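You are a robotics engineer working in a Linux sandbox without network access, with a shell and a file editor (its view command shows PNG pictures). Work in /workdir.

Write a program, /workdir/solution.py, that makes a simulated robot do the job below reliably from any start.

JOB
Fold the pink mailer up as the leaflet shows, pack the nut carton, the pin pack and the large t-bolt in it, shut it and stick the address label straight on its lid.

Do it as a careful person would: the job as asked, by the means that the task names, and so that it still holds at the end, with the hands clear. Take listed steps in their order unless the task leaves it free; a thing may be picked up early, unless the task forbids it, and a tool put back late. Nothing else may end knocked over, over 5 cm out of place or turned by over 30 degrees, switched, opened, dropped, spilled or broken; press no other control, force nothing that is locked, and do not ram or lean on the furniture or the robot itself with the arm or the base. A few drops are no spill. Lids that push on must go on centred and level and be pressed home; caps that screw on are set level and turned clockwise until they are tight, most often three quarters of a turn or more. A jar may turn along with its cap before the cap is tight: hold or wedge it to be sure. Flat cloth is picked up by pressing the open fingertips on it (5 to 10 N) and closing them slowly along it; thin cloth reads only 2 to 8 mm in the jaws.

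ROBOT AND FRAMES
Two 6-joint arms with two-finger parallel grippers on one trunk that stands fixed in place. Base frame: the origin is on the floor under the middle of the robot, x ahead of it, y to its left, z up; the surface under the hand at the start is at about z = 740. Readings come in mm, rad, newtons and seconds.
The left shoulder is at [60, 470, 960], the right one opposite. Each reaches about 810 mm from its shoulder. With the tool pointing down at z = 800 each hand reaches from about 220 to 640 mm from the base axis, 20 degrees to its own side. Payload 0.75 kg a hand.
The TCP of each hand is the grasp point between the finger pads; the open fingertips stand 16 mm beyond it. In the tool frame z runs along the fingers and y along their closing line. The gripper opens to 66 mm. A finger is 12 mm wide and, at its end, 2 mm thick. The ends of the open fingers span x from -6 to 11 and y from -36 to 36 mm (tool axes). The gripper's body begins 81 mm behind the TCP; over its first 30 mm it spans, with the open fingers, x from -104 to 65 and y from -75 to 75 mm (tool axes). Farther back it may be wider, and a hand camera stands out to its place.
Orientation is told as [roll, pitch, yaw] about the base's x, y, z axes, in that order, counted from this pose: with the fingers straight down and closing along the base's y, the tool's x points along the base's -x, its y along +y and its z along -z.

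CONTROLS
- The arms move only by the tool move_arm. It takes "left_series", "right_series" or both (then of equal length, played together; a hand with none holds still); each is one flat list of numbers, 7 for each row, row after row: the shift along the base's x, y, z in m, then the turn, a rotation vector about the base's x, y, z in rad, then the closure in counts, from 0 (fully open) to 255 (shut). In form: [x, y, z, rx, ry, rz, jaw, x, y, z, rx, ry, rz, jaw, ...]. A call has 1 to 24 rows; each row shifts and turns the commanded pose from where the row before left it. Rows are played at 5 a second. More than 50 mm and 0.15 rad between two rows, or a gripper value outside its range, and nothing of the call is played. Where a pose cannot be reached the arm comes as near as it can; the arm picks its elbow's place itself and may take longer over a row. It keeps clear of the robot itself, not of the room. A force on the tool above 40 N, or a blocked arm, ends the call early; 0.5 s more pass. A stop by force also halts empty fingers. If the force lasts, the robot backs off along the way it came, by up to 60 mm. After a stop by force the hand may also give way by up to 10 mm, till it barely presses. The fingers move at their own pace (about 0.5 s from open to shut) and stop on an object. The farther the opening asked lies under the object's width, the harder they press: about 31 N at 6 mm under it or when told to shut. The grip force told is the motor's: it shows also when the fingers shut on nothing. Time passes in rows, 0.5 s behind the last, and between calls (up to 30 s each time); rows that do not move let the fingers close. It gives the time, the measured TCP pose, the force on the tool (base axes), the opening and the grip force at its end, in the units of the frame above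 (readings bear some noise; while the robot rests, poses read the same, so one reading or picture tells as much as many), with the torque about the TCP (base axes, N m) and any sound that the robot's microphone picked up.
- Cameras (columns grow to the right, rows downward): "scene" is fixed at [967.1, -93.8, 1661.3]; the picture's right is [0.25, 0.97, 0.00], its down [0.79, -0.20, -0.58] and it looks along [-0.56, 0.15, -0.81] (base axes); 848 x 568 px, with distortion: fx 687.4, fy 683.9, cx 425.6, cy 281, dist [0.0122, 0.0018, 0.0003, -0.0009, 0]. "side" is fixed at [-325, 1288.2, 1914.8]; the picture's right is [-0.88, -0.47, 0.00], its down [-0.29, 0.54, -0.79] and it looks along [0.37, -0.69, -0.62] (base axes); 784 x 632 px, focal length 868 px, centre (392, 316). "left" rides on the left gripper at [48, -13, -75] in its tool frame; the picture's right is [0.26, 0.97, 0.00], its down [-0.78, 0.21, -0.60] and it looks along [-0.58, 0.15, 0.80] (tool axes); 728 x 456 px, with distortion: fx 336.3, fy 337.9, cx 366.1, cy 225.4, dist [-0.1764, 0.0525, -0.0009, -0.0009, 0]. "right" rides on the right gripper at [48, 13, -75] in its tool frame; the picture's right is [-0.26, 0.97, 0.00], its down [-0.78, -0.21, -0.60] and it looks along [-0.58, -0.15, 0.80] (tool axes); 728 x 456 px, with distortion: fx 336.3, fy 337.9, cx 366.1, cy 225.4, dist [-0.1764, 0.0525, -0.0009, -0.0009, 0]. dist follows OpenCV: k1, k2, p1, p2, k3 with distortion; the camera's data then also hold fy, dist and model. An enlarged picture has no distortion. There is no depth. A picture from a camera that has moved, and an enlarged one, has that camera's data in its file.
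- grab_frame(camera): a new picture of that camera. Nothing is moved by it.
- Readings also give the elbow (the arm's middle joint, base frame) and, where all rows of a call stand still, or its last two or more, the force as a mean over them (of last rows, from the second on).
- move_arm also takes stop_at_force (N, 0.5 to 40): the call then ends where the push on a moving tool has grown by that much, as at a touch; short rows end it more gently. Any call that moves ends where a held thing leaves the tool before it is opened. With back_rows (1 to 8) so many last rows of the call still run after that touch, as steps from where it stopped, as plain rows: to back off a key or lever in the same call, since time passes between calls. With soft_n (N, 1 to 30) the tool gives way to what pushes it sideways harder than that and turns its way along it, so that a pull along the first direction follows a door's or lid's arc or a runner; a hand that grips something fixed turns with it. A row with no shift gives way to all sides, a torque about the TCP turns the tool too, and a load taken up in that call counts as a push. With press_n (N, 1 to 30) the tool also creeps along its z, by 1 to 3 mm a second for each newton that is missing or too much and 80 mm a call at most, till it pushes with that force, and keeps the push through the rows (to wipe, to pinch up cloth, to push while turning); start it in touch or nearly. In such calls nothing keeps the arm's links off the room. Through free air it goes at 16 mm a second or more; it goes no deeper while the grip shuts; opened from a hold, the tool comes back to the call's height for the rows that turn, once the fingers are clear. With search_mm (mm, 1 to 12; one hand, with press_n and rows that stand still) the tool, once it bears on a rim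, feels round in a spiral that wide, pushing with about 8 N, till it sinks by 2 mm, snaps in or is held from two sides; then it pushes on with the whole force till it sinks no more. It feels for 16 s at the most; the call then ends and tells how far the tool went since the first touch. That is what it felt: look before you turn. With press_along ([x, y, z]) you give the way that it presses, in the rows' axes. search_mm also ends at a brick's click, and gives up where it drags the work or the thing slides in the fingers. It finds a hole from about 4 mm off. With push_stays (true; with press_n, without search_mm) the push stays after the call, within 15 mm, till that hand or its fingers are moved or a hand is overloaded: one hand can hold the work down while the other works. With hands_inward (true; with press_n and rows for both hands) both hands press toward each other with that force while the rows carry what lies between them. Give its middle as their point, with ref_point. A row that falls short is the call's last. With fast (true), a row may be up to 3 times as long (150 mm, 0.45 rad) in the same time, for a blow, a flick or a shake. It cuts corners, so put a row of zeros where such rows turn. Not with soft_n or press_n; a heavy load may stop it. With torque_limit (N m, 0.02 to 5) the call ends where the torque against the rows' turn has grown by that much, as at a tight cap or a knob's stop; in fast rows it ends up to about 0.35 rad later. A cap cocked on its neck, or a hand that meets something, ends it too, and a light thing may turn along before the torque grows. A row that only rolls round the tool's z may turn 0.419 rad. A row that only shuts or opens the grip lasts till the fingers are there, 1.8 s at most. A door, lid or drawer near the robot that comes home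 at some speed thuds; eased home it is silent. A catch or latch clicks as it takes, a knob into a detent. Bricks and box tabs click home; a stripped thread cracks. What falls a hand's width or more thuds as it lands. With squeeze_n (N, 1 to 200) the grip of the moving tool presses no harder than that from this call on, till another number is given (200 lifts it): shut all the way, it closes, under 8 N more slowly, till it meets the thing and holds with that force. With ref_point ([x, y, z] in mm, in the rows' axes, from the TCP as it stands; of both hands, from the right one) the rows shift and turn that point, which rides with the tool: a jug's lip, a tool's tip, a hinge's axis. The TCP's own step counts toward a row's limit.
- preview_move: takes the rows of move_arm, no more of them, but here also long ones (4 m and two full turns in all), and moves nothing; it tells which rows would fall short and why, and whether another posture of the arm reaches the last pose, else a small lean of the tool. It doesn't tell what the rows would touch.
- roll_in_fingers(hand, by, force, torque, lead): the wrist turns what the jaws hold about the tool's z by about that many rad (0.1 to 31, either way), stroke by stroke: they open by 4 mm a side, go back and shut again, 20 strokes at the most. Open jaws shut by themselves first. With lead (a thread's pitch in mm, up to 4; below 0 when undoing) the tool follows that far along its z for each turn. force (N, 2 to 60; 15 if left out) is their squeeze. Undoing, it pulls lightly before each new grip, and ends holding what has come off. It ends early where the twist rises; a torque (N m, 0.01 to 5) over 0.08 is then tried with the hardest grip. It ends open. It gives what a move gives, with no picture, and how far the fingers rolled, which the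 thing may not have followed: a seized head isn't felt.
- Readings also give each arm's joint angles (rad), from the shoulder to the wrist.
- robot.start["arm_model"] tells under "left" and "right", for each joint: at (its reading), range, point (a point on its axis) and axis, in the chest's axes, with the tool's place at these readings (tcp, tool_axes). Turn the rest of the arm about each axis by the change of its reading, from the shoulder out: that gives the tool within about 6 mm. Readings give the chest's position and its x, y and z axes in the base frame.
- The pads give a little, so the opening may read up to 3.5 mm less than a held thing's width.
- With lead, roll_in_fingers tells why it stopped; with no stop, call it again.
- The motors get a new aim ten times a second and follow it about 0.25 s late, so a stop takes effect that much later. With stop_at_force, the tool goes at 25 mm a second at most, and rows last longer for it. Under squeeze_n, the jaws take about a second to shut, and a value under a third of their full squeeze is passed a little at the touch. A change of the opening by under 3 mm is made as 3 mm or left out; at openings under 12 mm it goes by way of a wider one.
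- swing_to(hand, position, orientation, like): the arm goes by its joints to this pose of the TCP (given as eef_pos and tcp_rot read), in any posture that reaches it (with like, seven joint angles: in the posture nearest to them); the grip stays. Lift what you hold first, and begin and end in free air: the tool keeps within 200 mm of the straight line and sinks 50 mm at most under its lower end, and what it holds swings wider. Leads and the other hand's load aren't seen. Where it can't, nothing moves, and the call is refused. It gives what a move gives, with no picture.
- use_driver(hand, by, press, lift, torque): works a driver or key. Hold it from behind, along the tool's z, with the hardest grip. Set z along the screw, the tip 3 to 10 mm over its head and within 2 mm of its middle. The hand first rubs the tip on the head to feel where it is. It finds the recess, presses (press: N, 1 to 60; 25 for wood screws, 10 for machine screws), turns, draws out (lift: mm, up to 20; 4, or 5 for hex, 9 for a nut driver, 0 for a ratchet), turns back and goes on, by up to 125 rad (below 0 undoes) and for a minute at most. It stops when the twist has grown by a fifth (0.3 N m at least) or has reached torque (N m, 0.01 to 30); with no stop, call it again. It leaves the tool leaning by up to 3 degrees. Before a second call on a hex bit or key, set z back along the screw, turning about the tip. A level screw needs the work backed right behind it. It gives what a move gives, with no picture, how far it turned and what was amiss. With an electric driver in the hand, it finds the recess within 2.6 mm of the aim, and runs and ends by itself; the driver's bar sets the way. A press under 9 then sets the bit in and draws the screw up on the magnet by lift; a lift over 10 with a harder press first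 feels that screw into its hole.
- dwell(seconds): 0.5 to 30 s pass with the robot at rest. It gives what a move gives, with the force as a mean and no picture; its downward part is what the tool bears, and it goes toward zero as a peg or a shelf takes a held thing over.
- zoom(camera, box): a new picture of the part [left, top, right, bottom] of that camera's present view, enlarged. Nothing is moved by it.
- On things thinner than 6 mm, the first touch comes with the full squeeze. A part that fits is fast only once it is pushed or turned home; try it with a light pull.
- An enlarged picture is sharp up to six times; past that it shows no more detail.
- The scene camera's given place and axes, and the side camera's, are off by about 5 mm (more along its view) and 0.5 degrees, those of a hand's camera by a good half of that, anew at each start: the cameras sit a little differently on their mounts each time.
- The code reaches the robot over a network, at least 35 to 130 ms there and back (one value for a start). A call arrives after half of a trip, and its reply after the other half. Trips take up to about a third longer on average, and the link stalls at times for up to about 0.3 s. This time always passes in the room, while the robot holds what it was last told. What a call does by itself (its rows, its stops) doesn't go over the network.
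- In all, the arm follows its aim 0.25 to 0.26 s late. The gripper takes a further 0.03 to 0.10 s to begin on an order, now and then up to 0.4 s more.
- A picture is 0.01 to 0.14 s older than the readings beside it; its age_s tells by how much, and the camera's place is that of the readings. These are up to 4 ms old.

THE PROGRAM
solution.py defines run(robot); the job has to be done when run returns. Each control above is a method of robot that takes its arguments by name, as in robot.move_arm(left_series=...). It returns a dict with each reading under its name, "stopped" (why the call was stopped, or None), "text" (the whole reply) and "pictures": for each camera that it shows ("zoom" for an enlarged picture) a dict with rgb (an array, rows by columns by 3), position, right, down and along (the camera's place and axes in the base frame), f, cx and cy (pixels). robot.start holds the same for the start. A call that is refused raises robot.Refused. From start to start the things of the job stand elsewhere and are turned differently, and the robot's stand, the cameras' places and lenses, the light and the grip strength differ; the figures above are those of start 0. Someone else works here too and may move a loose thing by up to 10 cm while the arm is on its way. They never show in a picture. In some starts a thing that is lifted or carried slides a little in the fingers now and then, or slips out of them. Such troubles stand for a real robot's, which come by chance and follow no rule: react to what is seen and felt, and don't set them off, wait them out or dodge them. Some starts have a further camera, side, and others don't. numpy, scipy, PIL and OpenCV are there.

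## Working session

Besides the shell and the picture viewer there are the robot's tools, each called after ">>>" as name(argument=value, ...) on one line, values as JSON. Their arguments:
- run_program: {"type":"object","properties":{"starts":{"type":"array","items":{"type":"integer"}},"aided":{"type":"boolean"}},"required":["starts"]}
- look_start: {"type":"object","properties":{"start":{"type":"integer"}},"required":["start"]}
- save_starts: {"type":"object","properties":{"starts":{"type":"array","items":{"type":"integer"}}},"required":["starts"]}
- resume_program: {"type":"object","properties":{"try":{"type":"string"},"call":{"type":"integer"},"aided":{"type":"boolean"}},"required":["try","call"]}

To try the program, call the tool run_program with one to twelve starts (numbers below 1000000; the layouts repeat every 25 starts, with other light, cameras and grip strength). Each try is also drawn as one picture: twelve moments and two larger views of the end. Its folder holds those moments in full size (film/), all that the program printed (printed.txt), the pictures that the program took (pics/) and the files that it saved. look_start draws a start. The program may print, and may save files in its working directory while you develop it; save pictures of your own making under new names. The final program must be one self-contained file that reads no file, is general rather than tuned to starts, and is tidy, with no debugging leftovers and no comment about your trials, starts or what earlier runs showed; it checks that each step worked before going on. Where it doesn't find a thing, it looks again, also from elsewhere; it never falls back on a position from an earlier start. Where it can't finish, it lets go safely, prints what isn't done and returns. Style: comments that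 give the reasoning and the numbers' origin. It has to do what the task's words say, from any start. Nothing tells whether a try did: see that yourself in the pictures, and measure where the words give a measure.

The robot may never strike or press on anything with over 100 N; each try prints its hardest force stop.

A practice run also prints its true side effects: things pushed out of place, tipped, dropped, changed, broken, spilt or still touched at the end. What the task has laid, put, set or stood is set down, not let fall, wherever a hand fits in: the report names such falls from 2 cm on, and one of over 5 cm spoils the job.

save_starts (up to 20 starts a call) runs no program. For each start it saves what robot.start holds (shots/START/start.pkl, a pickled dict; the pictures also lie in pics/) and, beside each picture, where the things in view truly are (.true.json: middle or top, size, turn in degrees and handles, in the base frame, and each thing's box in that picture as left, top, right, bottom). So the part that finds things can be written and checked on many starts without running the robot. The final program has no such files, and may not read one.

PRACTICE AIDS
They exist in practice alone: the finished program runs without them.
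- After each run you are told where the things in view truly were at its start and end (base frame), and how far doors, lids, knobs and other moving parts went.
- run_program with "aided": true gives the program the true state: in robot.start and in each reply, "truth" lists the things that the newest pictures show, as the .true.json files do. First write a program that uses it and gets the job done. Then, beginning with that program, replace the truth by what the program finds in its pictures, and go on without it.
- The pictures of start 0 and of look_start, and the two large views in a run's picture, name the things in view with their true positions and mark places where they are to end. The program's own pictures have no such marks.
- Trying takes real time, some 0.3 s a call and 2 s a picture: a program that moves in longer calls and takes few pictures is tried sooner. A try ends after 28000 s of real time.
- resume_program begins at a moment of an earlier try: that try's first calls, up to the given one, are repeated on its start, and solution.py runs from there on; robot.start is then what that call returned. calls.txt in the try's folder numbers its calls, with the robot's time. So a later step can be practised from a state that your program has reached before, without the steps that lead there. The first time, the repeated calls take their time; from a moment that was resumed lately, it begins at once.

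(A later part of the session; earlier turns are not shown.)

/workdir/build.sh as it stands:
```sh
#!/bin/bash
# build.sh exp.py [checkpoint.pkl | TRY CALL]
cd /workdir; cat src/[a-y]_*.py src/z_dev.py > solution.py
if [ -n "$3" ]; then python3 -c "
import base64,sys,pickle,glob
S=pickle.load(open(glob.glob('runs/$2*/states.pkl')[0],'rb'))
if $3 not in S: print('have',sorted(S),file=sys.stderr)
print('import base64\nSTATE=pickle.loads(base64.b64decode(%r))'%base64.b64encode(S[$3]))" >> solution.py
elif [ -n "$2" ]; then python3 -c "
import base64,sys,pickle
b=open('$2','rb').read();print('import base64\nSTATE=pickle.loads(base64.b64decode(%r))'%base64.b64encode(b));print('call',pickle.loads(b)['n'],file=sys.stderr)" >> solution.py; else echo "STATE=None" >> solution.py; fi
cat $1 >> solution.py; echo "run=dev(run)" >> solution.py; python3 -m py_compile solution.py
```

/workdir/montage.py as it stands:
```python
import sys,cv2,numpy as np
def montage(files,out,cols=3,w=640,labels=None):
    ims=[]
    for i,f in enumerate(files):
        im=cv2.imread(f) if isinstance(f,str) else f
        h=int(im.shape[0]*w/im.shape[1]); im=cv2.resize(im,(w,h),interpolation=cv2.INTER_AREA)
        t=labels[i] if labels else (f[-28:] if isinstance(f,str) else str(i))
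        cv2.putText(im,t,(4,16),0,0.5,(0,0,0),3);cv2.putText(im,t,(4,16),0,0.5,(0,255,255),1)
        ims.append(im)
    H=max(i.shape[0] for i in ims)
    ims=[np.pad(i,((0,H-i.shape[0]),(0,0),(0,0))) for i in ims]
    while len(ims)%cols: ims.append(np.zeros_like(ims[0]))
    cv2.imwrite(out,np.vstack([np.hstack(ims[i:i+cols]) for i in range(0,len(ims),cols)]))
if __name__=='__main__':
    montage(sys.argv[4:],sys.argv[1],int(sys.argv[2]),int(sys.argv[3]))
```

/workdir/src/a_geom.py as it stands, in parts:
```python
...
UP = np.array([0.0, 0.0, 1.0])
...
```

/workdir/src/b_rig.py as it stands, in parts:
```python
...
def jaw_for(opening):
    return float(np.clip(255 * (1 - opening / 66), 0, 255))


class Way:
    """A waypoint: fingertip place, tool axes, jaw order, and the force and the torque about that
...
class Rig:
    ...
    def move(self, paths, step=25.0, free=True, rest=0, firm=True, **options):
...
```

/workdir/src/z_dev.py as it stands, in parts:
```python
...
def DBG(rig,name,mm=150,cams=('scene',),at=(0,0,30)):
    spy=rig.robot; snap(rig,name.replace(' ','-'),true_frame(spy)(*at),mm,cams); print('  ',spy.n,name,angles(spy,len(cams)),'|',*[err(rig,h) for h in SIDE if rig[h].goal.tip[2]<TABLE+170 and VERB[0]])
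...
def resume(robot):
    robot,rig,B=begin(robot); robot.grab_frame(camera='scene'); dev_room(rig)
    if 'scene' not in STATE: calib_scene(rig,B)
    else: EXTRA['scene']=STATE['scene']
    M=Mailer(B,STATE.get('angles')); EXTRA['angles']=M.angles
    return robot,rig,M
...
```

```bash
cd /workdir; head -14 runs/032_start0/printed.txt | cut -c1-220; d=runs/032_start0; python3 montage.py v/a.png 4 450 $d/h_*.jpg $(ls $d/s_*.jpg | grep -v sv | sed -n '1,7p;9p;12p;14p;16p')
```

```text
plan back ([-10, 50, -1], 0.09) ([-10.0, 110.0, 0.15, 0.0, 3.14], 0.36)
   272 back box [364.0, 8.0, 741.0] yaw -7 tilt 0 | LBear=94 LFear=94 Linner=18 RBear=90 RFear=93 | l dP [-0.4  2.3  0.6] dR 0.2 F [ 0.   1.3 26.7] op 0.0 r dP [-1.3 -0.3  1.6] dR 1.1 F [-1.1  0.   5.3] op 0.9
   seen 277 box [365.0, 8.0, 741.0] yaw -7 tilt 0 | B=21 LBear=94 LFear=94 Linner=18 RBear=89 RFear=93
   281 back box [364.0, 7.0, 743.0] yaw -8 tilt 1 | LBear=94 LFear=94 Linner=18 RBear=88 RFear=93 | l dP [-0.4  2.3  0.8] dR 0.3 F [-0.4  2.  27.5] op 0.0 r dP [-0.5  1.   0.5] dR 1.4 F [1.3 3.5 1.8] op 0.9
   seen 286 box [364.0, 7.0, 741.0] yaw -8 tilt 0 | LBear=94 LFear=94 Linner=18 RBear=88 RFear=93 Rinner=17
   292 back box [362.0, 7.0, 742.0] yaw -8 tilt 1 | LBear=94 LFear=94 Linner=18 RBear=88 RFear=93 | l dP [-0.9  1.4  0.8] dR 0.1 F [ 0.6  1.8 26.6] op 0.0 r dP [ 0.7 -0.2  0.9] dR 1.3 F [1.7 3.3 1.4] op 0.9
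   seen 297 box [362.0, 7.0, 741.0] yaw -9 tilt 0 | B=42 LBear=94 LFear=94 Linner=18 RBear=87 RFear=93
   303 back box [361.0, 6.0, 742.0] yaw -9 tilt 1 | LBear=94 LFear=94 Linner=18 RBear=88 RFear=93 | l dP [-1.1  1.7 -0.1] dR 0.2 F [ 1.1  0.5 25.7] op 0.0 r dP [-0.6  0.9  2.2] dR 1.5 F [0.6 2.8 0.9] op 0.9
   seen 310 box [361.0, 6.0, 741.0] yaw -9 tilt 0 | B=89 F=83 LBear=94 RBear=88 RFear=93 Rinner=17
   313 held box [361.0, 6.0, 741.0] yaw -9 tilt 0 | B=89 F=83 LBear=94 RBear=88 RFear=93 Rinner=17 | r dP [-1.3  0.6 -0.2] dR 1.9 F [-2.  -2.7  9.6] op 0.9
== call 313
plan side (np.float64(-1.1102230246251565e-16), -1) 0.6441970973535291
   318 lift box [361.0, 6.0, 741.0] yaw -9 tilt 0 | LFear=94 Linner=43 Louter=27 Ltop=12 RBear=88 RFear=93 | l dP [1.  1.  0.2] dR 0.3 F [ 5.4 -4.2  0. ] op 1.6 r dP [-0.9  0.7 -0.5] dR 1.9 F [-1.3 -1.4  9.4] op 0.9
   320 stand box [362.0, 6.0, 741.0] yaw -9 tilt 0 | B=89 LFear=94 Linner=31 Ltop=7 RBear=88 RFear=93 | l dP [ 3.3 -0.1 -0.2] dR 0.4 F [-5.5  7.7  2.6] op 4.6 r dP [-0.9  0.7 -0.5] dR 1.9 F [-1.5 -1.2  9. ] op 0.9
```

View /workdir/v/a.png

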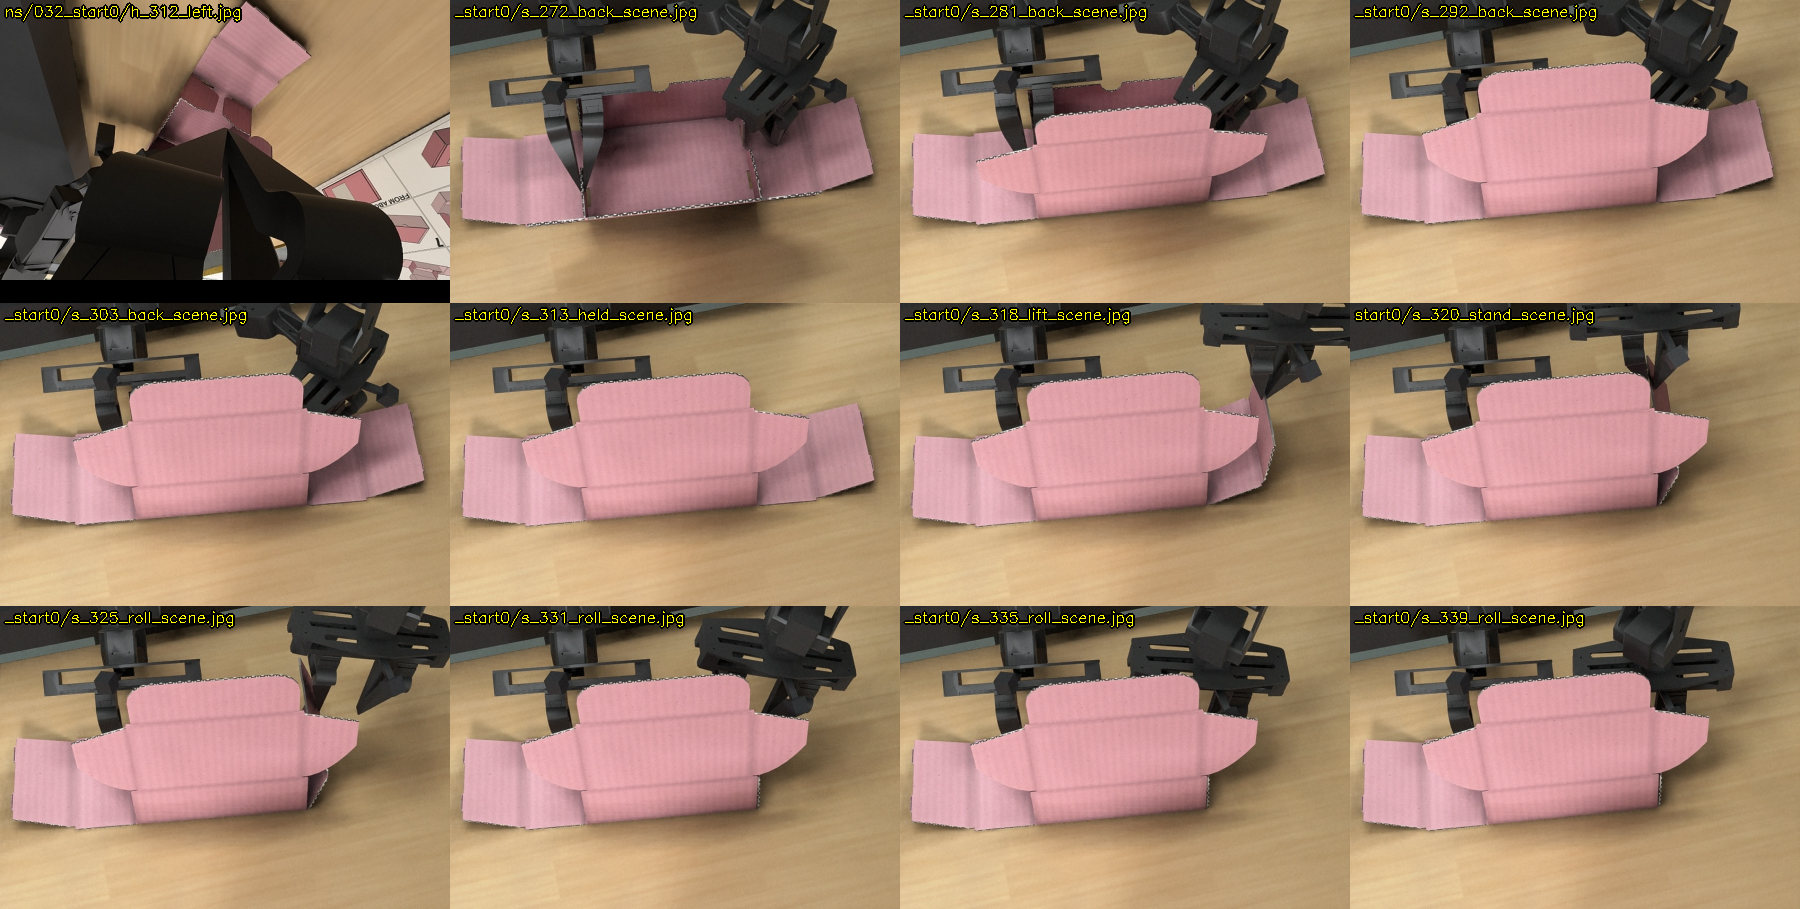

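```bash
cd /workdir; tail -8 runs/032_start0/calls.txt | cut -c1-200; cat > e21.py <<'E'
def run(robot):
    robot,rig,M=resume(robot); h='left'
    def show(n):
        print(robot.last['text'][-300:] if n=='a' else '', [k for k in robot.last if 'left' not in k and 'right' not in k] if n=='a' else ''); DBG(rig,n,60,('scene','right','left'),at=(0,85,30))
    rig.move({h:[Way(push=-15*UP)]*5},free=False); show('a')
    for op in (9,12,18,30):
        rig.move({h:[Way(jaw=jaw_for(op))]*5},free=False); show('open%d'%op)
E
./build.sh e21.py 032 341
```

```text
334 516.2 s move_arm
335 516.2 s zoom
336 517.7 s move_arm
337 517.8 s zoom
338 519.3 s move_arm
339 519.4 s zoom
340 521.2 s move_arm
341 521.2 s zoom
```

>>> resume_program(try="032_start0", call=341, aided=true)

```text
start 0: the program ran to its end; ended at 531 s after 21 calls; force stops 0; side effects: parcel right back ear is still touched; picture: runs/033_start0/film.png
truly, at the start (base frame, mm): pink mailer middle [361.0, 2.0, 741.0], turned -93.0 degrees; nut carton middle [427.0, 401.0, 760.0], turned 60.0 degrees; pink mailer inside top [365.0, 2.0, 742.0], turned -93.0 degrees; pin pack middle [395.0, 338.0, 761.0], turned 60.0 degrees; large t-bolt middle [462.0, 461.0, 760.0], turned 60.0 degrees; address label middle [299.0, -318.0, 815.0], turned -76.0 degrees; pink mailer front wall middle [279.0, 7.0, 741.0], turned to 0.0 degrees (shut 90.0, open 0.0); pink mailer right outer wall middle [355.0, -112.0, 741.0], turned to -0.0 degrees (shut 90.0, open 0.0); pink mailer back wall middle [444.0, -2.0, 741.0], turned to -0.0 degrees (shut 90.0, open 0.0); pink mailer right front ear middle [275.0, -100.0, 741.0], turned to -0.0 degrees (shut 90.0, open 0.0); pink mailer right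 wall top middle [353.0, -144.0, 741.0], turned to 0.0 degrees (shut 90.0, open 0.0); pink mailer right back ear middle [436.0, -108.0, 741.0], turned to 0.0 degrees (shut 90.0, open 0.0); pink mailer right inner wall middle [352.0, -174.0, 741.0], turned to 0.0 degrees (shut 90.0, open 0.0); pink mailer left outer wall middle [367.0, 117.0, 741.0], turned to -0.0 degrees (shut 90.0, open 0.0); pink mailer left front ear middle [286.0, 113.0, 741.0], turned to -0.0 degrees (shut 90.0, open 0.0); pink mailer left back ear middle [447.0, 105.0, 741.0], turned to 0.0 degrees (shut 90.0, open 0.0)
truly, at the end (base frame, mm): pink mailer middle [361.0, 7.0, 741.0], turned -99.0 degrees; nut carton middle [427.0, 401.0, 760.0], turned 60.0 degrees; pink mailer inside top [365.0, 6.0, 742.0], turned -99.0 degrees; pin pack middle [395.0, 338.0, 761.0], turned 60.0 degrees; large t-bolt middle [462.0, 461.0, 760.0], turned 60.0 degrees; address label middle [299.0, -318.0, 815.0], turned -76.0 degrees; pink mailer left front ear middle [342.0, 94.0, 771.0], turned to 89.5 degrees (shut 90.0, open 0.0); pink mailer left outer wall middle [375.0, 92.0, 770.0], turned to 89.6 degrees (shut 90.0, open 0.0); pink mailer left inner wall middle [374.0, 86.0, 772.0], turned to 103.9 degrees (shut 90.0, open 0.0); pink mailer right back ear middle [378.0, -81.0, 769.0], turned to 88.4 degrees (shut 90.0, open 0.0); pink mailer left wall top middle [374.0, 89.0, 800.0], turned to 73.3 degrees (shut 90.0, open 0.0); pink mailer right front ear middle [316.0, -69.0, 771.0], turned to 93.8 degrees (shut 90.0, open 0.0); pink mailer left back ear middle [405.0, 84.0, 769.0], turned to 89.5 degrees (shut 90.0, open 0.0); pink mailer right outer wall middle [343.0, -107.0, 741.0], turned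 to 0.8 degrees (shut 90.0, open 0.0); pink mailer right lid wing middle [401.0, -100.0, 853.0], turned to 0.4 degrees (shut 90.0, open 0.0); pink mailer right wall top middle [338.0, -138.0, 742.0], turned to 0.8 degrees (shut 90.0, open 0.0)
truly, parts that move: pink mailer front wall turns from 90 (shut) to 0 (open) degrees: 0 at the start, 0 to 83.3 on the way, 83.2 at the end; pink mailer right outer wall turns from 90 (shut) to 0 (open) degrees: -0 at the start, -0 to 0.8 on the way, 0.8 at the end; pink mailer back wall turns from 90 (shut) to 0 (open) degrees: -0 at the start, -0 to 90 on the way, 90 at the end; pink mailer right front ear turns from 90 (shut) to 0 (open) degrees: -0 at the start, -0 to 93.9 on the way, 93.8 at the end; pink mailer right wall top turns from 90 (shut) to 0 (open) degrees: 0 at the start, 0 to 0.9 on the way, 0.8 at the end; pink mailer right back ear turns from 90 (shut) to 0 (open) degrees: 0 at the start, 0 to 95.3 on the way, 88.4 at the end; pink mailer right inner wall turns from 90 (shut) to 0 (open) degrees: 0 at the start, 0 to 17.5 on the way, 17.5 at the end; pink mailer left outer wall turns from 90 (shut) to 0 (open) degrees: -0 at the start, -0 to 90.6 on the way, 89.6 at the end
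per_force: 30.9
right_joint angles: [1.232, 0.738, 0.0, 1.691, -1.218, 0.942, -0.904]
right_elbow: [142.0, -238.2, 1142.0]
left joints allow a turn about the tool's z of: [0.698, -5.411]
chest position: [-0.3, -0.1, 960.0]
chest axes: [[1.0, 0.0, 0.0003], [0.0, 1.0, 0.0001], [-0.0003, -0.0001, 1.0]] ['stopped', 'text', 'time_s', 'chest position', 'chest axes', 'truth', 'pictures']
   346 a box [361.0, 5.0, 741.0] yaw -9 tilt 0 | LBear=89 LFear=89 Linner=106 Louter=89 Ltop=74 RBear=89 RFear=93 | l dP [ 0.3 -1.9  0.8] dR 0.3 F [ 3.4 -5.4 13.3] op 5.4 r dP [ 0.7 -0.8 -0.4] dR 1.8 F [-0.4 -0.8  8.9] op 0.9
 
   350 open9 box [361.0, 7.0, 741.0] yaw -9 tilt 0 | LBear=89 LFear=89 Linner=104 Louter=89 Ltop=73 RBear=88 RFear=93 | l dP [-0.3 -1.  -2.7] dR 0.2 F [ 2.2 -3.5 -3.4] op 8.8 r dP [-0.7  0.9 -0.3] dR 2.0 F [-0.5 -0.5  8.7] op 0.9
 
   354 open12 box [361.0, 7.0, 741.0] yaw -9 tilt 0 | LBear=89 LFear=89 Linner=103 Louter=89 Ltop=73 RBear=88 RFear=93 | l dP [-0.9  0.7 -2.8] dR 0.3 F [ 2.8 -5.1 -3.5] op 12.0 r dP [-0.7  0.9 -0.3] dR 2.0 F [-0.8 -0.6  8.9] op 0.9
 
   358 open18 box [361.0, 7.0, 741.0] yaw -9 tilt 0 | LBear=89 LFear=89 Linner=103 Louter=89 Ltop=73 RBear=88 RFear=93 | l dP [-2.   2.6 -2.4] dR 0.9 F [-1.8  1.5 -3. ] op 18.0 r dP [-0.7  0.9 -0.3] dR 2.0 F [-0.5 -0.8  9.1] op 0.9
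 
   362 open30 box [361.0, 7.0, 741.0] yaw -9 tilt 0 | LBear=89 LFear=89 Linner=103 Louter=89 Ltop=73 RBear=88 RFear=93 | l dP [ 0.8 -0.9 -1.3] dR 0.3 F [ 3.9 -5.3 -3.5] op 30.0 r dP [-0.7  0.9 -0.3] dR 2.0 F [-0.8 -0.9  9.1] op 0.9
last call 362
```

```bash
cd /workdir; d=runs/033_start0; python3 montage.py v/a.png 2 900 $d/s_362*left.jpg $d/s_362*right.jpg; grep -il "click\|sound" -r runs/03[0-3]*/ --include=*.txt --include=*.json | head; ls runs/033_start0 | head -20
```

```text
calls.txt
film
film.png
pics
printed.txt
s_344_a_scene.jpg
s_345_a_right.jpg
s_346_a_left.jpg
s_348_open9_scene.jpg
s_349_open9_right.jpg
s_350_open9_left.jpg
s_352_open12_scene.jpg
s_353_open12_right.jpg
s_354_open12_left.jpg
s_356_open18_scene.jpg
s_357_open18_right.jpg
s_358_open18_left.jpg
s_360_open30_scene.jpg
s_361_open30_right.jpg
s_362_open30_left.jpg[ WARN:0@0.019] global loadsave.cpp:275 findDecoder imread_('runs/033_start0/s_362*right.jpg'): can't open/read file: check file path/integrity
Traceback (most recent call last):
  File "/workdir/montage.py", line 15, in <module>
    montage(sys.argv[4:],sys.argv[1],int(sys.argv[2]),int(sys.argv[3]))
    ~~~~~~~^^^^^^^^^^^^^^^^^^^^^^^^^^^^^^^^^^^^^^^^^^^^^^^^^^^^^^^^^^^^
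  File "/workdir/montage.py", line 6, in montage
    h=int(im.shape[0]*w/im.shape[1]); im=cv2.resize(im,(w,h),interpolation=cv2.INTER_AREA)
          ^^^^^^^^
AttributeError: 'NoneType' object has no attribute 'shape'
```

View /workdir/v/a.png

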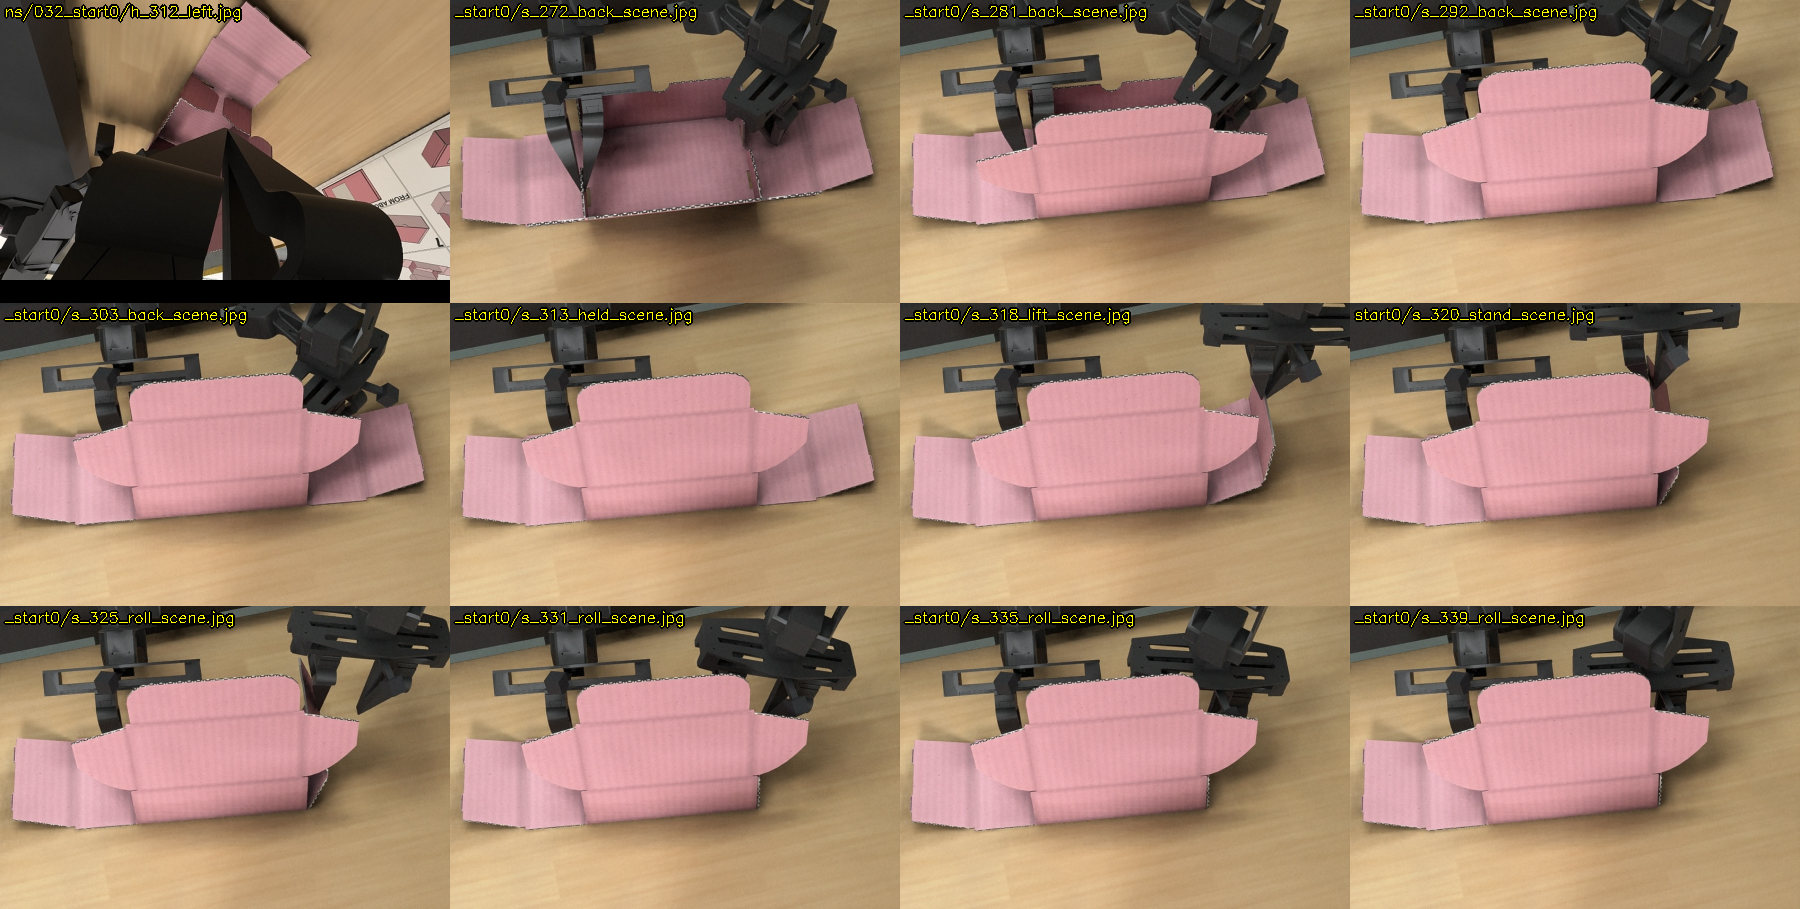

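```bash
cd /workdir && ls && wc -l src/*.py && cat build.sh
```

```text
__pycache__
an1.py
an2.py
an3.py
an4.py
an5.py
an6.py
base.py
build.sh
cal.pkl
cp0_cal.pkl
e1.py
e10.py
e11.py
e12.py
e13.py
e14.py
e15.py
e16.py
e17.py
e18.py
e19.py
e2.py
e20.py
e21.py
e3.py
e4.py
e5.py
e6.py
e7.py
e8.py
e9.py
hp.py
hp2.py
last.sh
mock.py
model.py
montage.py
ov.py
pics
runs
shots
solution.py
src
start0
summ.py
summ2.py
t1.py
t2.py
top.py
v
  166 src/a_geom.py
  172 src/b_rig.py
  114 src/c_flat.py
   82 src/d_mailer.py
  202 src/e_plan.py
  359 src/f_fold.py
  160 src/z_dev.py
 1255 total
#!/bin/bash
# build.sh exp.py [checkpoint.pkl | TRY CALL]
cd /workdir; cat src/[a-y]_*.py src/z_dev.py > solution.py
if [ -n "$3" ]; then python3 -c "
import base64,sys,pickle,glob
S=pickle.load(open(glob.glob('runs/$2*/states.pkl')[0],'rb'))
if $3 not in S: print('have',sorted(S),file=sys.stderr)
print('import base64\nSTATE=pickle.loads(base64.b64decode(%r))'%base64.b64encode(S[$3]))" >> solution.py
elif [ -n "$2" ]; then python3 -c "
import base64,sys,pickle
b=open('$2','rb').read();print('import base64\nSTATE=pickle.loads(base64.b64decode(%r))'%base64.b64encode(b));print('call',pickle.loads(b)['n'],file=sys.stderr)" >> solution.py; else echo "STATE=None" >> solution.py; fi
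cat $1 >> solution.py; echo "run=dev(run)" >> solution.py; python3 -m py_compile solution.py
```

```bash
cd /workdir && cat src/a_geom.py src/b_rig.py
```

```text
import cv2
import numpy as np
from scipy.optimize import least_squares
from scipy.spatial.distance import cdist
from scipy.spatial.transform import Rotation

# ---------------------------------------------------------------------------------------------
# Geometry. Lengths are in mm and angles in rad. A pose is a pair (point, 3 x 3 matrix of axes).
# ---------------------------------------------------------------------------------------------
TABLE = 740.0
UP = np.array([0.0, 0.0, 1.0])
DOWN_TOOL = np.diag([-1.0, 1.0, -1.0])
SIDE = {'left': 1, 'right': -1}
rad = np.radians


def vec(*x):
    return np.array(x, float)


def unit(v):
    return np.asarray(v, float) / np.linalg.norm(v)


def turn(w):
    return cv2.Rodrigues(np.asarray(w, float))[0]


def turn_of(axes):
    return Rotation.from_matrix(axes).as_rotvec()


def about_x(a):
    c, s = np.cos(a), np.sin(a)
    return np.array([[1, 0, 0], [0, c, -s], [0, s, c]])


def about_y(a):
    c, s = np.cos(a), np.sin(a)
    return np.array([[c, 0, s], [0, 1, 0], [-s, 0, c]])


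def about_z(a):
    c, s = np.cos(a), np.sin(a)
    return np.array([[c, -s, 0], [s, c, 0], [0, 0, 1]])


def tool_axes(along, closing):
    """Axes of a tool whose fingers point `along` and close as nearly along `closing` as they can."""
    z = unit(along)
    y = unit(np.asarray(closing, float) - z * np.dot(closing, z))
    return np.column_stack([np.cross(y, z), y, z])


def wrap(a):
    return (a + np.pi) % (2 * np.pi) - np.pi


# Link lengths and joint ranges are those of robot.start["arm_model"], without its idle third joint.
UPPER_ARM, ELBOW_SET, FOREARM, HAND = 300.0, 60.0, 300.0, 199.7
TIP = vec(5.5, 0, 16.3)
# The robot does not lead its wrist through the straight position, so the wrist stays bent one way.
JOINT_MIN = vec(-3.054, -1.815, 0.035, -3.054, 0.14, -3.054)
JOINT_MAX = vec(3.054, 1.222, 3.107, 3.054, 2.199, 3.054)


def shoulder(hand):
    return vec(60, 470 * SIDE[hand], 960)


def chain(hand, q):
    """Elbow, wrist, TCP, tool axes and Jacobian at the joint angles q."""
    g = -SIDE[hand]
    a0 = about_z(g * q[0])
    a1 = a0 @ about_y(q[1])
    a2 = a1 @ about_y(q[2])
    a3 = a2 @ about_z(g * q[3])
    a4 = a3 @ about_y(q[4])
    a5 = a4 @ about_z(g * q[5])
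    root = shoulder(hand)
    elbow = root + a1 @ vec(ELBOW_SET, 0, UPPER_ARM)
    wrist = elbow + a2[:, 2] * FOREARM
    tcp = wrist + a5[:, 2] * HAND
    spin = np.array([g * UP, a1[:, 1], a2[:, 1], g * a3[:, 2], a4[:, 1], g * a5[:, 2]])
    lever = tcp - np.array([root, root, elbow, wrist, wrist, wrist])
    return elbow, wrist, tcp, a5, np.vstack([np.cross(spin, lever).T, spin.T])


def forward(hand, q):
    return chain(hand, q)[2:4]


def inverse(hand, tcp, axes, near=None):
    """Joint angles with the elbow up, or None out of reach. The rolls go on from the angles `near`."""
    g = -SIDE[hand]
    d = tcp - axes[:, 2] * HAND - shoulder(hand)
    upper, set_angle = np.hypot(ELBOW_SET, UPPER_ARM), np.arctan2(ELBOW_SET, UPPER_ARM)
    c = (d @ d - upper ** 2 - FOREARM ** 2) / (2 * upper * FOREARM)
    if abs(c) > 1:
        return None
    bend, bearing = np.arccos(c), np.arctan2(d[1], d[0])
    q1 = (np.arctan2(np.hypot(d[0], d[1]), d[2]) - set_angle
          - np.arctan2(FOREARM * np.sin(bend), upper + FOREARM * np.cos(bend)))
    q2 = bend + set_angle
    m = (about_z(bearing) @ about_y(q1 + q2)).T @ axes
    q = vec(g * bearing, q1, q2, g * np.arctan2(m[1, 2], m[0, 2]),
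            np.arccos(np.clip(m[2, 2], -1, 1)), g * np.arctan2(m[2, 1], -m[2, 0]))
    if near is not None:
        q[3:] = near[3:] + wrap(q[3:] - near[3:])
    return q


class Camera:
    """A picture with the place, axes (as columns: right, down, along) and lens of its camera."""

    def __init__(self, picture, place=None, axes=None):
        self.picture = picture
        self.rgb = picture['rgb']
        self.place = np.array(picture['position'], float) if place is None else place
        self.axes = np.column_stack([picture[k] for k in ('right', 'down', 'along')]) if axes is None else axes
        self.focal = vec(picture['f'], picture.get('fy', picture['f']))
        self.centre = vec(picture['cx'], picture['cy'])
        self.dist = np.array(picture.get('dist', np.zeros(5)), float)

    def at(self, place, axes):
        return Camera(self.picture, place, axes)

    def nudged(self, x):
        return self.at(self.place + x[:3], turn(x[3:6]) @ self.axes)

    def project(self, points):
        p = (np.asarray(points, float) - self.place) @ self.axes
        depth = np.maximum(p[..., 2], 1e-3)
        x, y = p[..., 0] / depth, p[..., 1] / depth
        k1, k2, p1, p2, k3 = self.dist
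        r2 = x * x + y * y
        k = 1 + r2 * (k1 + r2 * (k2 + r2 * k3))
        bent = np.stack([x * k + 2 * p1 * x * y + p2 * (r2 + 2 * x * x),
                         y * k + p1 * (r2 + 2 * y * y) + 2 * p2 * x * y], -1)
        return bent * self.focal + self.centre

    def shows(self, points, margin=4):
        p = (np.asarray(points, float) - self.place) @ self.axes
        px = self.project(points)
        size = vec(self.rgb.shape[1], self.rgb.shape[0])
        # Beyond 60 degrees off the axis the lens formula no longer holds.
        return ((p[..., 2] > 20) & (np.hypot(p[..., 0], p[..., 1]) < 1.75 * p[..., 2])
                & (px >= margin).all(-1) & (px < size - 1 - margin).all(-1))

    def rays(self, pixels):
        k = np.array([[self.focal[0], 0, self.centre[0]], [0, self.focal[1], self.centre[1]], [0, 0, 1]])
        stop = (cv2.TERM_CRITERIA_COUNT, 20, 0)
        xy = cv2.undistortPointsIter(np.asarray(pixels, float).reshape(-1, 1, 2), k, self.dist, None, None, stop)
        return np.column_stack([xy[:, 0], np.ones(len(xy))]) @ self.axes.T

    def on_level(self, pixels, z):
        rays = self.rays(pixels)
        return self.place + rays * ((z - self.place[2]) / rays[:, 2])[:, None]


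def sample(image, pixels):
    """Values of a float image at an (n, m, 2) array of pixel places; NaN outside."""
    p = np.clip(pixels, -9, 9999).astype(np.float32)
    return cv2.remap(image, p[..., 0], p[..., 1], cv2.INTER_LINEAR,
                     borderMode=cv2.BORDER_CONSTANT, borderValue=(np.nan,) * 4)


# ---------------------------------------------------------------------------------------------
# The arms. All poses from here on are true poses of the point between the fingertips.
# ---------------------------------------------------------------------------------------------
class Trouble(Exception):
    """A step cannot be done or did not work."""


PLAY = vec(4, 13, 11, 2, 4, 4) / 1000
STIFFNESS = vec(82, 235, 275, 50, 125, 12) * 1000
OPEN, SHUT = 0, 255


def jaw_for(opening):
    return float(np.clip(255 * (1 - opening / 66), 0, 255))


class Way:
    """A waypoint: fingertip place, tool axes, jaw order, and the force and the torque about that
    place (N mm) that the hand is to exert."""

    def __init__(self, tip=None, axes=None, jaw=None, push=(0, 0, 0), twist=(0, 0, 0)):
        self.tip, self.axes, self.jaw = tip, axes, jaw
        self.push, self.twist = vec(*push), vec(*twist)


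class Arm:
    def __init__(self, hand, reply):
        self.hand = hand
        self.offsets, self.shift, self.mount = np.zeros(6), np.zeros(3), np.zeros(6)
        self.play, self.eye = PLAY.copy(), None
        self.read(reply)
        self.aim = self.q.copy()
        self.drag = np.zeros(6)
        self.goal = Way(*self.pose(), OPEN)
        self.lookout = vec(330, 235 * SIDE[hand], 950), about_z(-1.4 * SIDE[hand]) @ about_y(-0.42) @ DOWN_TOOL

    def read(self, reply):
        hand = self.hand
        self.tcp = np.array(reply[hand + '_eef_pos'], float)
        self.tcp_axes = Rotation.from_euler('xyz', reply[hand + '_tcp_rot']).as_matrix() @ DOWN_TOOL
        self.q = np.delete(np.array(reply[hand + '_joint angles'], float), 2)
        self.opening = reply[hand + '_opening']
        self.force = np.array(reply.get(hand + '_mean force', reply[hand + '_contact_force']), float)
        self.torque = np.array(reply[hand + '_torque'], float)

    def pose(self, q=None):
        tcp, axes = forward(self.hand, (self.q if q is None else q) + self.offsets)
        return tcp + self.shift + axes @ TIP, axes

    def joints_for(self, tip, axes, near=None):
        q = inverse(self.hand, tip - self.shift - axes @ TIP, axes, near)
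        return None if q is None else q - self.offsets

    def true_camera(self, camera, state=None):
        q, tcp, tcp_axes = state or (self.q, self.tcp, self.tcp_axes)
        tip, axes = self.pose(q)
        seat = tcp_axes.T @ (camera.place - tcp) - TIP + self.mount[:3]
        return camera.at(tip + axes @ seat, axes @ turn(self.mount[3:]) @ tcp_axes.T @ camera.axes)

    def rows(self, ways):
        """Rows of move_arm that lead through the waypoints, one each."""
        rows, at = [], self.q.copy()
        for way in ways:
            q = self.joints_for(way.tip, way.axes, at)
            if q is None or (q < JOINT_MIN).any() or (q > JOINT_MAX).any():
                raise Trouble(f'the {self.hand} hand does not reach {np.round(way.tip)}')
            self.drag = np.clip(self.drag + (q - at) / 0.002, -1, 1)
            at = q
            wrench = np.r_[way.push, way.twist + np.cross(way.axes @ TIP, way.push)]
            load = chain(self.hand, q)[4].T @ wrench / STIFFNESS
            aim = q + self.drag * self.play + load
            (p0, a0), (p1, a1) = forward(self.hand, self.aim), forward(self.hand, aim)
            rows.append(np.r_[(p1 - p0) / 1000, turn_of(a1 @ a0.T), way.jaw])
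            self.aim = aim
        return np.array(rows)

    def learn_aim(self):
        seen = self.q + self.drag * self.play
        self.aim += 0.6 * (np.abs(self.drag) > 0.99) * (seen - self.aim)


def between(a, b, t):
    return Way(a.tip + (b.tip - a.tip) * t, turn(turn_of(b.axes @ a.axes.T) * t) @ a.axes, b.jaw,
               a.push + (b.push - a.push) * t, a.twist + (b.twist - a.twist) * t)


class Rig:
    def __init__(self, robot):
        self.robot = robot
        self.arms = {hand: Arm(hand, robot.start) for hand in SIDE}
        self.room = PLATE

    def __getitem__(self, hand):
        return self.arms[hand]

    def take(self, reply):
        for arm in self.arms.values():
            arm.read(reply)
        self.reply = reply
        return reply

    def move(self, paths, step=25.0, free=True, rest=0, firm=True, **options):
        paths = {h: list(p) if isinstance(p, (list, tuple)) else [p] for h, p in paths.items()}
        dense = {h: [] for h in paths}
        last = {h: self[h].goal for h in paths}
        for i in range(max(map(len, paths.values()))):
            ends, count = {}, 1
            for h, path in paths.items():
                a, b = last[h], path[min(i, len(path) - 1)]
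                ends[h] = b = Way(a.tip if b.tip is None else np.asarray(b.tip, float),
                                  a.axes if b.axes is None else b.axes, a.jaw if b.jaw is None else b.jaw,
                                  b.push, b.twist)
                count = max(count, np.linalg.norm(b.tip - a.tip) / step,
                            np.linalg.norm(turn_of(b.axes @ a.axes.T)) / min(0.135, step / 120))
            count = int(np.ceil(count - 1e-6))
            for h in paths:
                dense[h] += [between(last[h], ends[h], (k + 1) / count) for k in range(count)]
            last = ends
        rows = {h: self[h].rows(dense[h] + dense[h][-1:] * rest) for h in paths}
        for h in paths:
            self[h].goal = last[h]
        # A row may hold 50 mm and 0.15 rad; the allowance for friction can push one over that.
        parts = np.ceil(np.max([np.maximum(np.linalg.norm(r[:, :3], axis=1) / 0.049, np.linalg.norm(r[:, 3:6], axis=1) / 0.149)
                                for r in rows.values()], 0)).clip(1).astype(int)
        for r in rows.values():
            r[:, :6] /= parts[:, None]
        rows, count = {h: r.repeat(parts, 0) for h, r in rows.items()}, parts.sum()
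        for i in range(0, count, 24):
            series = {h + '_series': np.concatenate(r[i:i + 24]).tolist() for h, r in rows.items()}
            reply = self.take(self.robot.move_arm(**series, **options))
            failure = reply['stopped'] or ('out of reach' in reply['text'] and 'a row fell short')
            if failure:
                for h in paths:
                    arm = self[h]
                    arm.aim, arm.drag, arm.goal = arm.q.copy(), np.zeros(6), Way(*arm.pose(), arm.goal.jaw)
                if firm:
                    raise Trouble(f"a move was stopped: {failure}")
                return False
        if free:
            for h in paths:
                self[h].learn_aim()
        return True

    def settle(self, hands, within=1.0, tries=3):
        for _ in range(tries):
            off = [h for h in hands if np.linalg.norm(self[h].pose()[0] - self[h].goal.tip) > within]
            if not off:
                return
            self.move({h: Way() for h in off}, rest=1)

    def look(self, name):
        camera = Camera(self.robot.grab_frame(camera=name)['pictures'][name])
        if name not in SIDE:
            return camera
        arm = self[name]
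        arm.eye = camera.at(arm.tcp_axes.T @ (camera.place - arm.tcp), arm.tcp_axes.T @ camera.axes)
        return arm.true_camera(camera)

    def look_at(self, hand, points):
        """A picture from a hand that is enlarged to hold just the points."""
        arm = self[hand]
        if arm.eye is None:
            self.look(hand)
        camera = arm.true_camera(arm.eye.at(arm.tcp + arm.tcp_axes @ arm.eye.place, arm.tcp_axes @ arm.eye.axes))
        size = vec(*camera.rgb.shape[1::-1])
        pixels = camera.project(points[camera.shows(points, -150)]).clip(0, size)
        low, high = (pixels.min(0), pixels.max(0)) if len(pixels) else (0 * size, size)
        extent = size * np.clip(((high - low + 16) / size).max(), 1 / 6, 1)
        corner = np.clip((low + high - extent) / 2, 0, size - extent)
        box = [int(x) for x in np.r_[corner, corner + extent]]
        return arm.true_camera(Camera(self.robot.zoom(camera=hand, box=box)['pictures']['zoom']))
```

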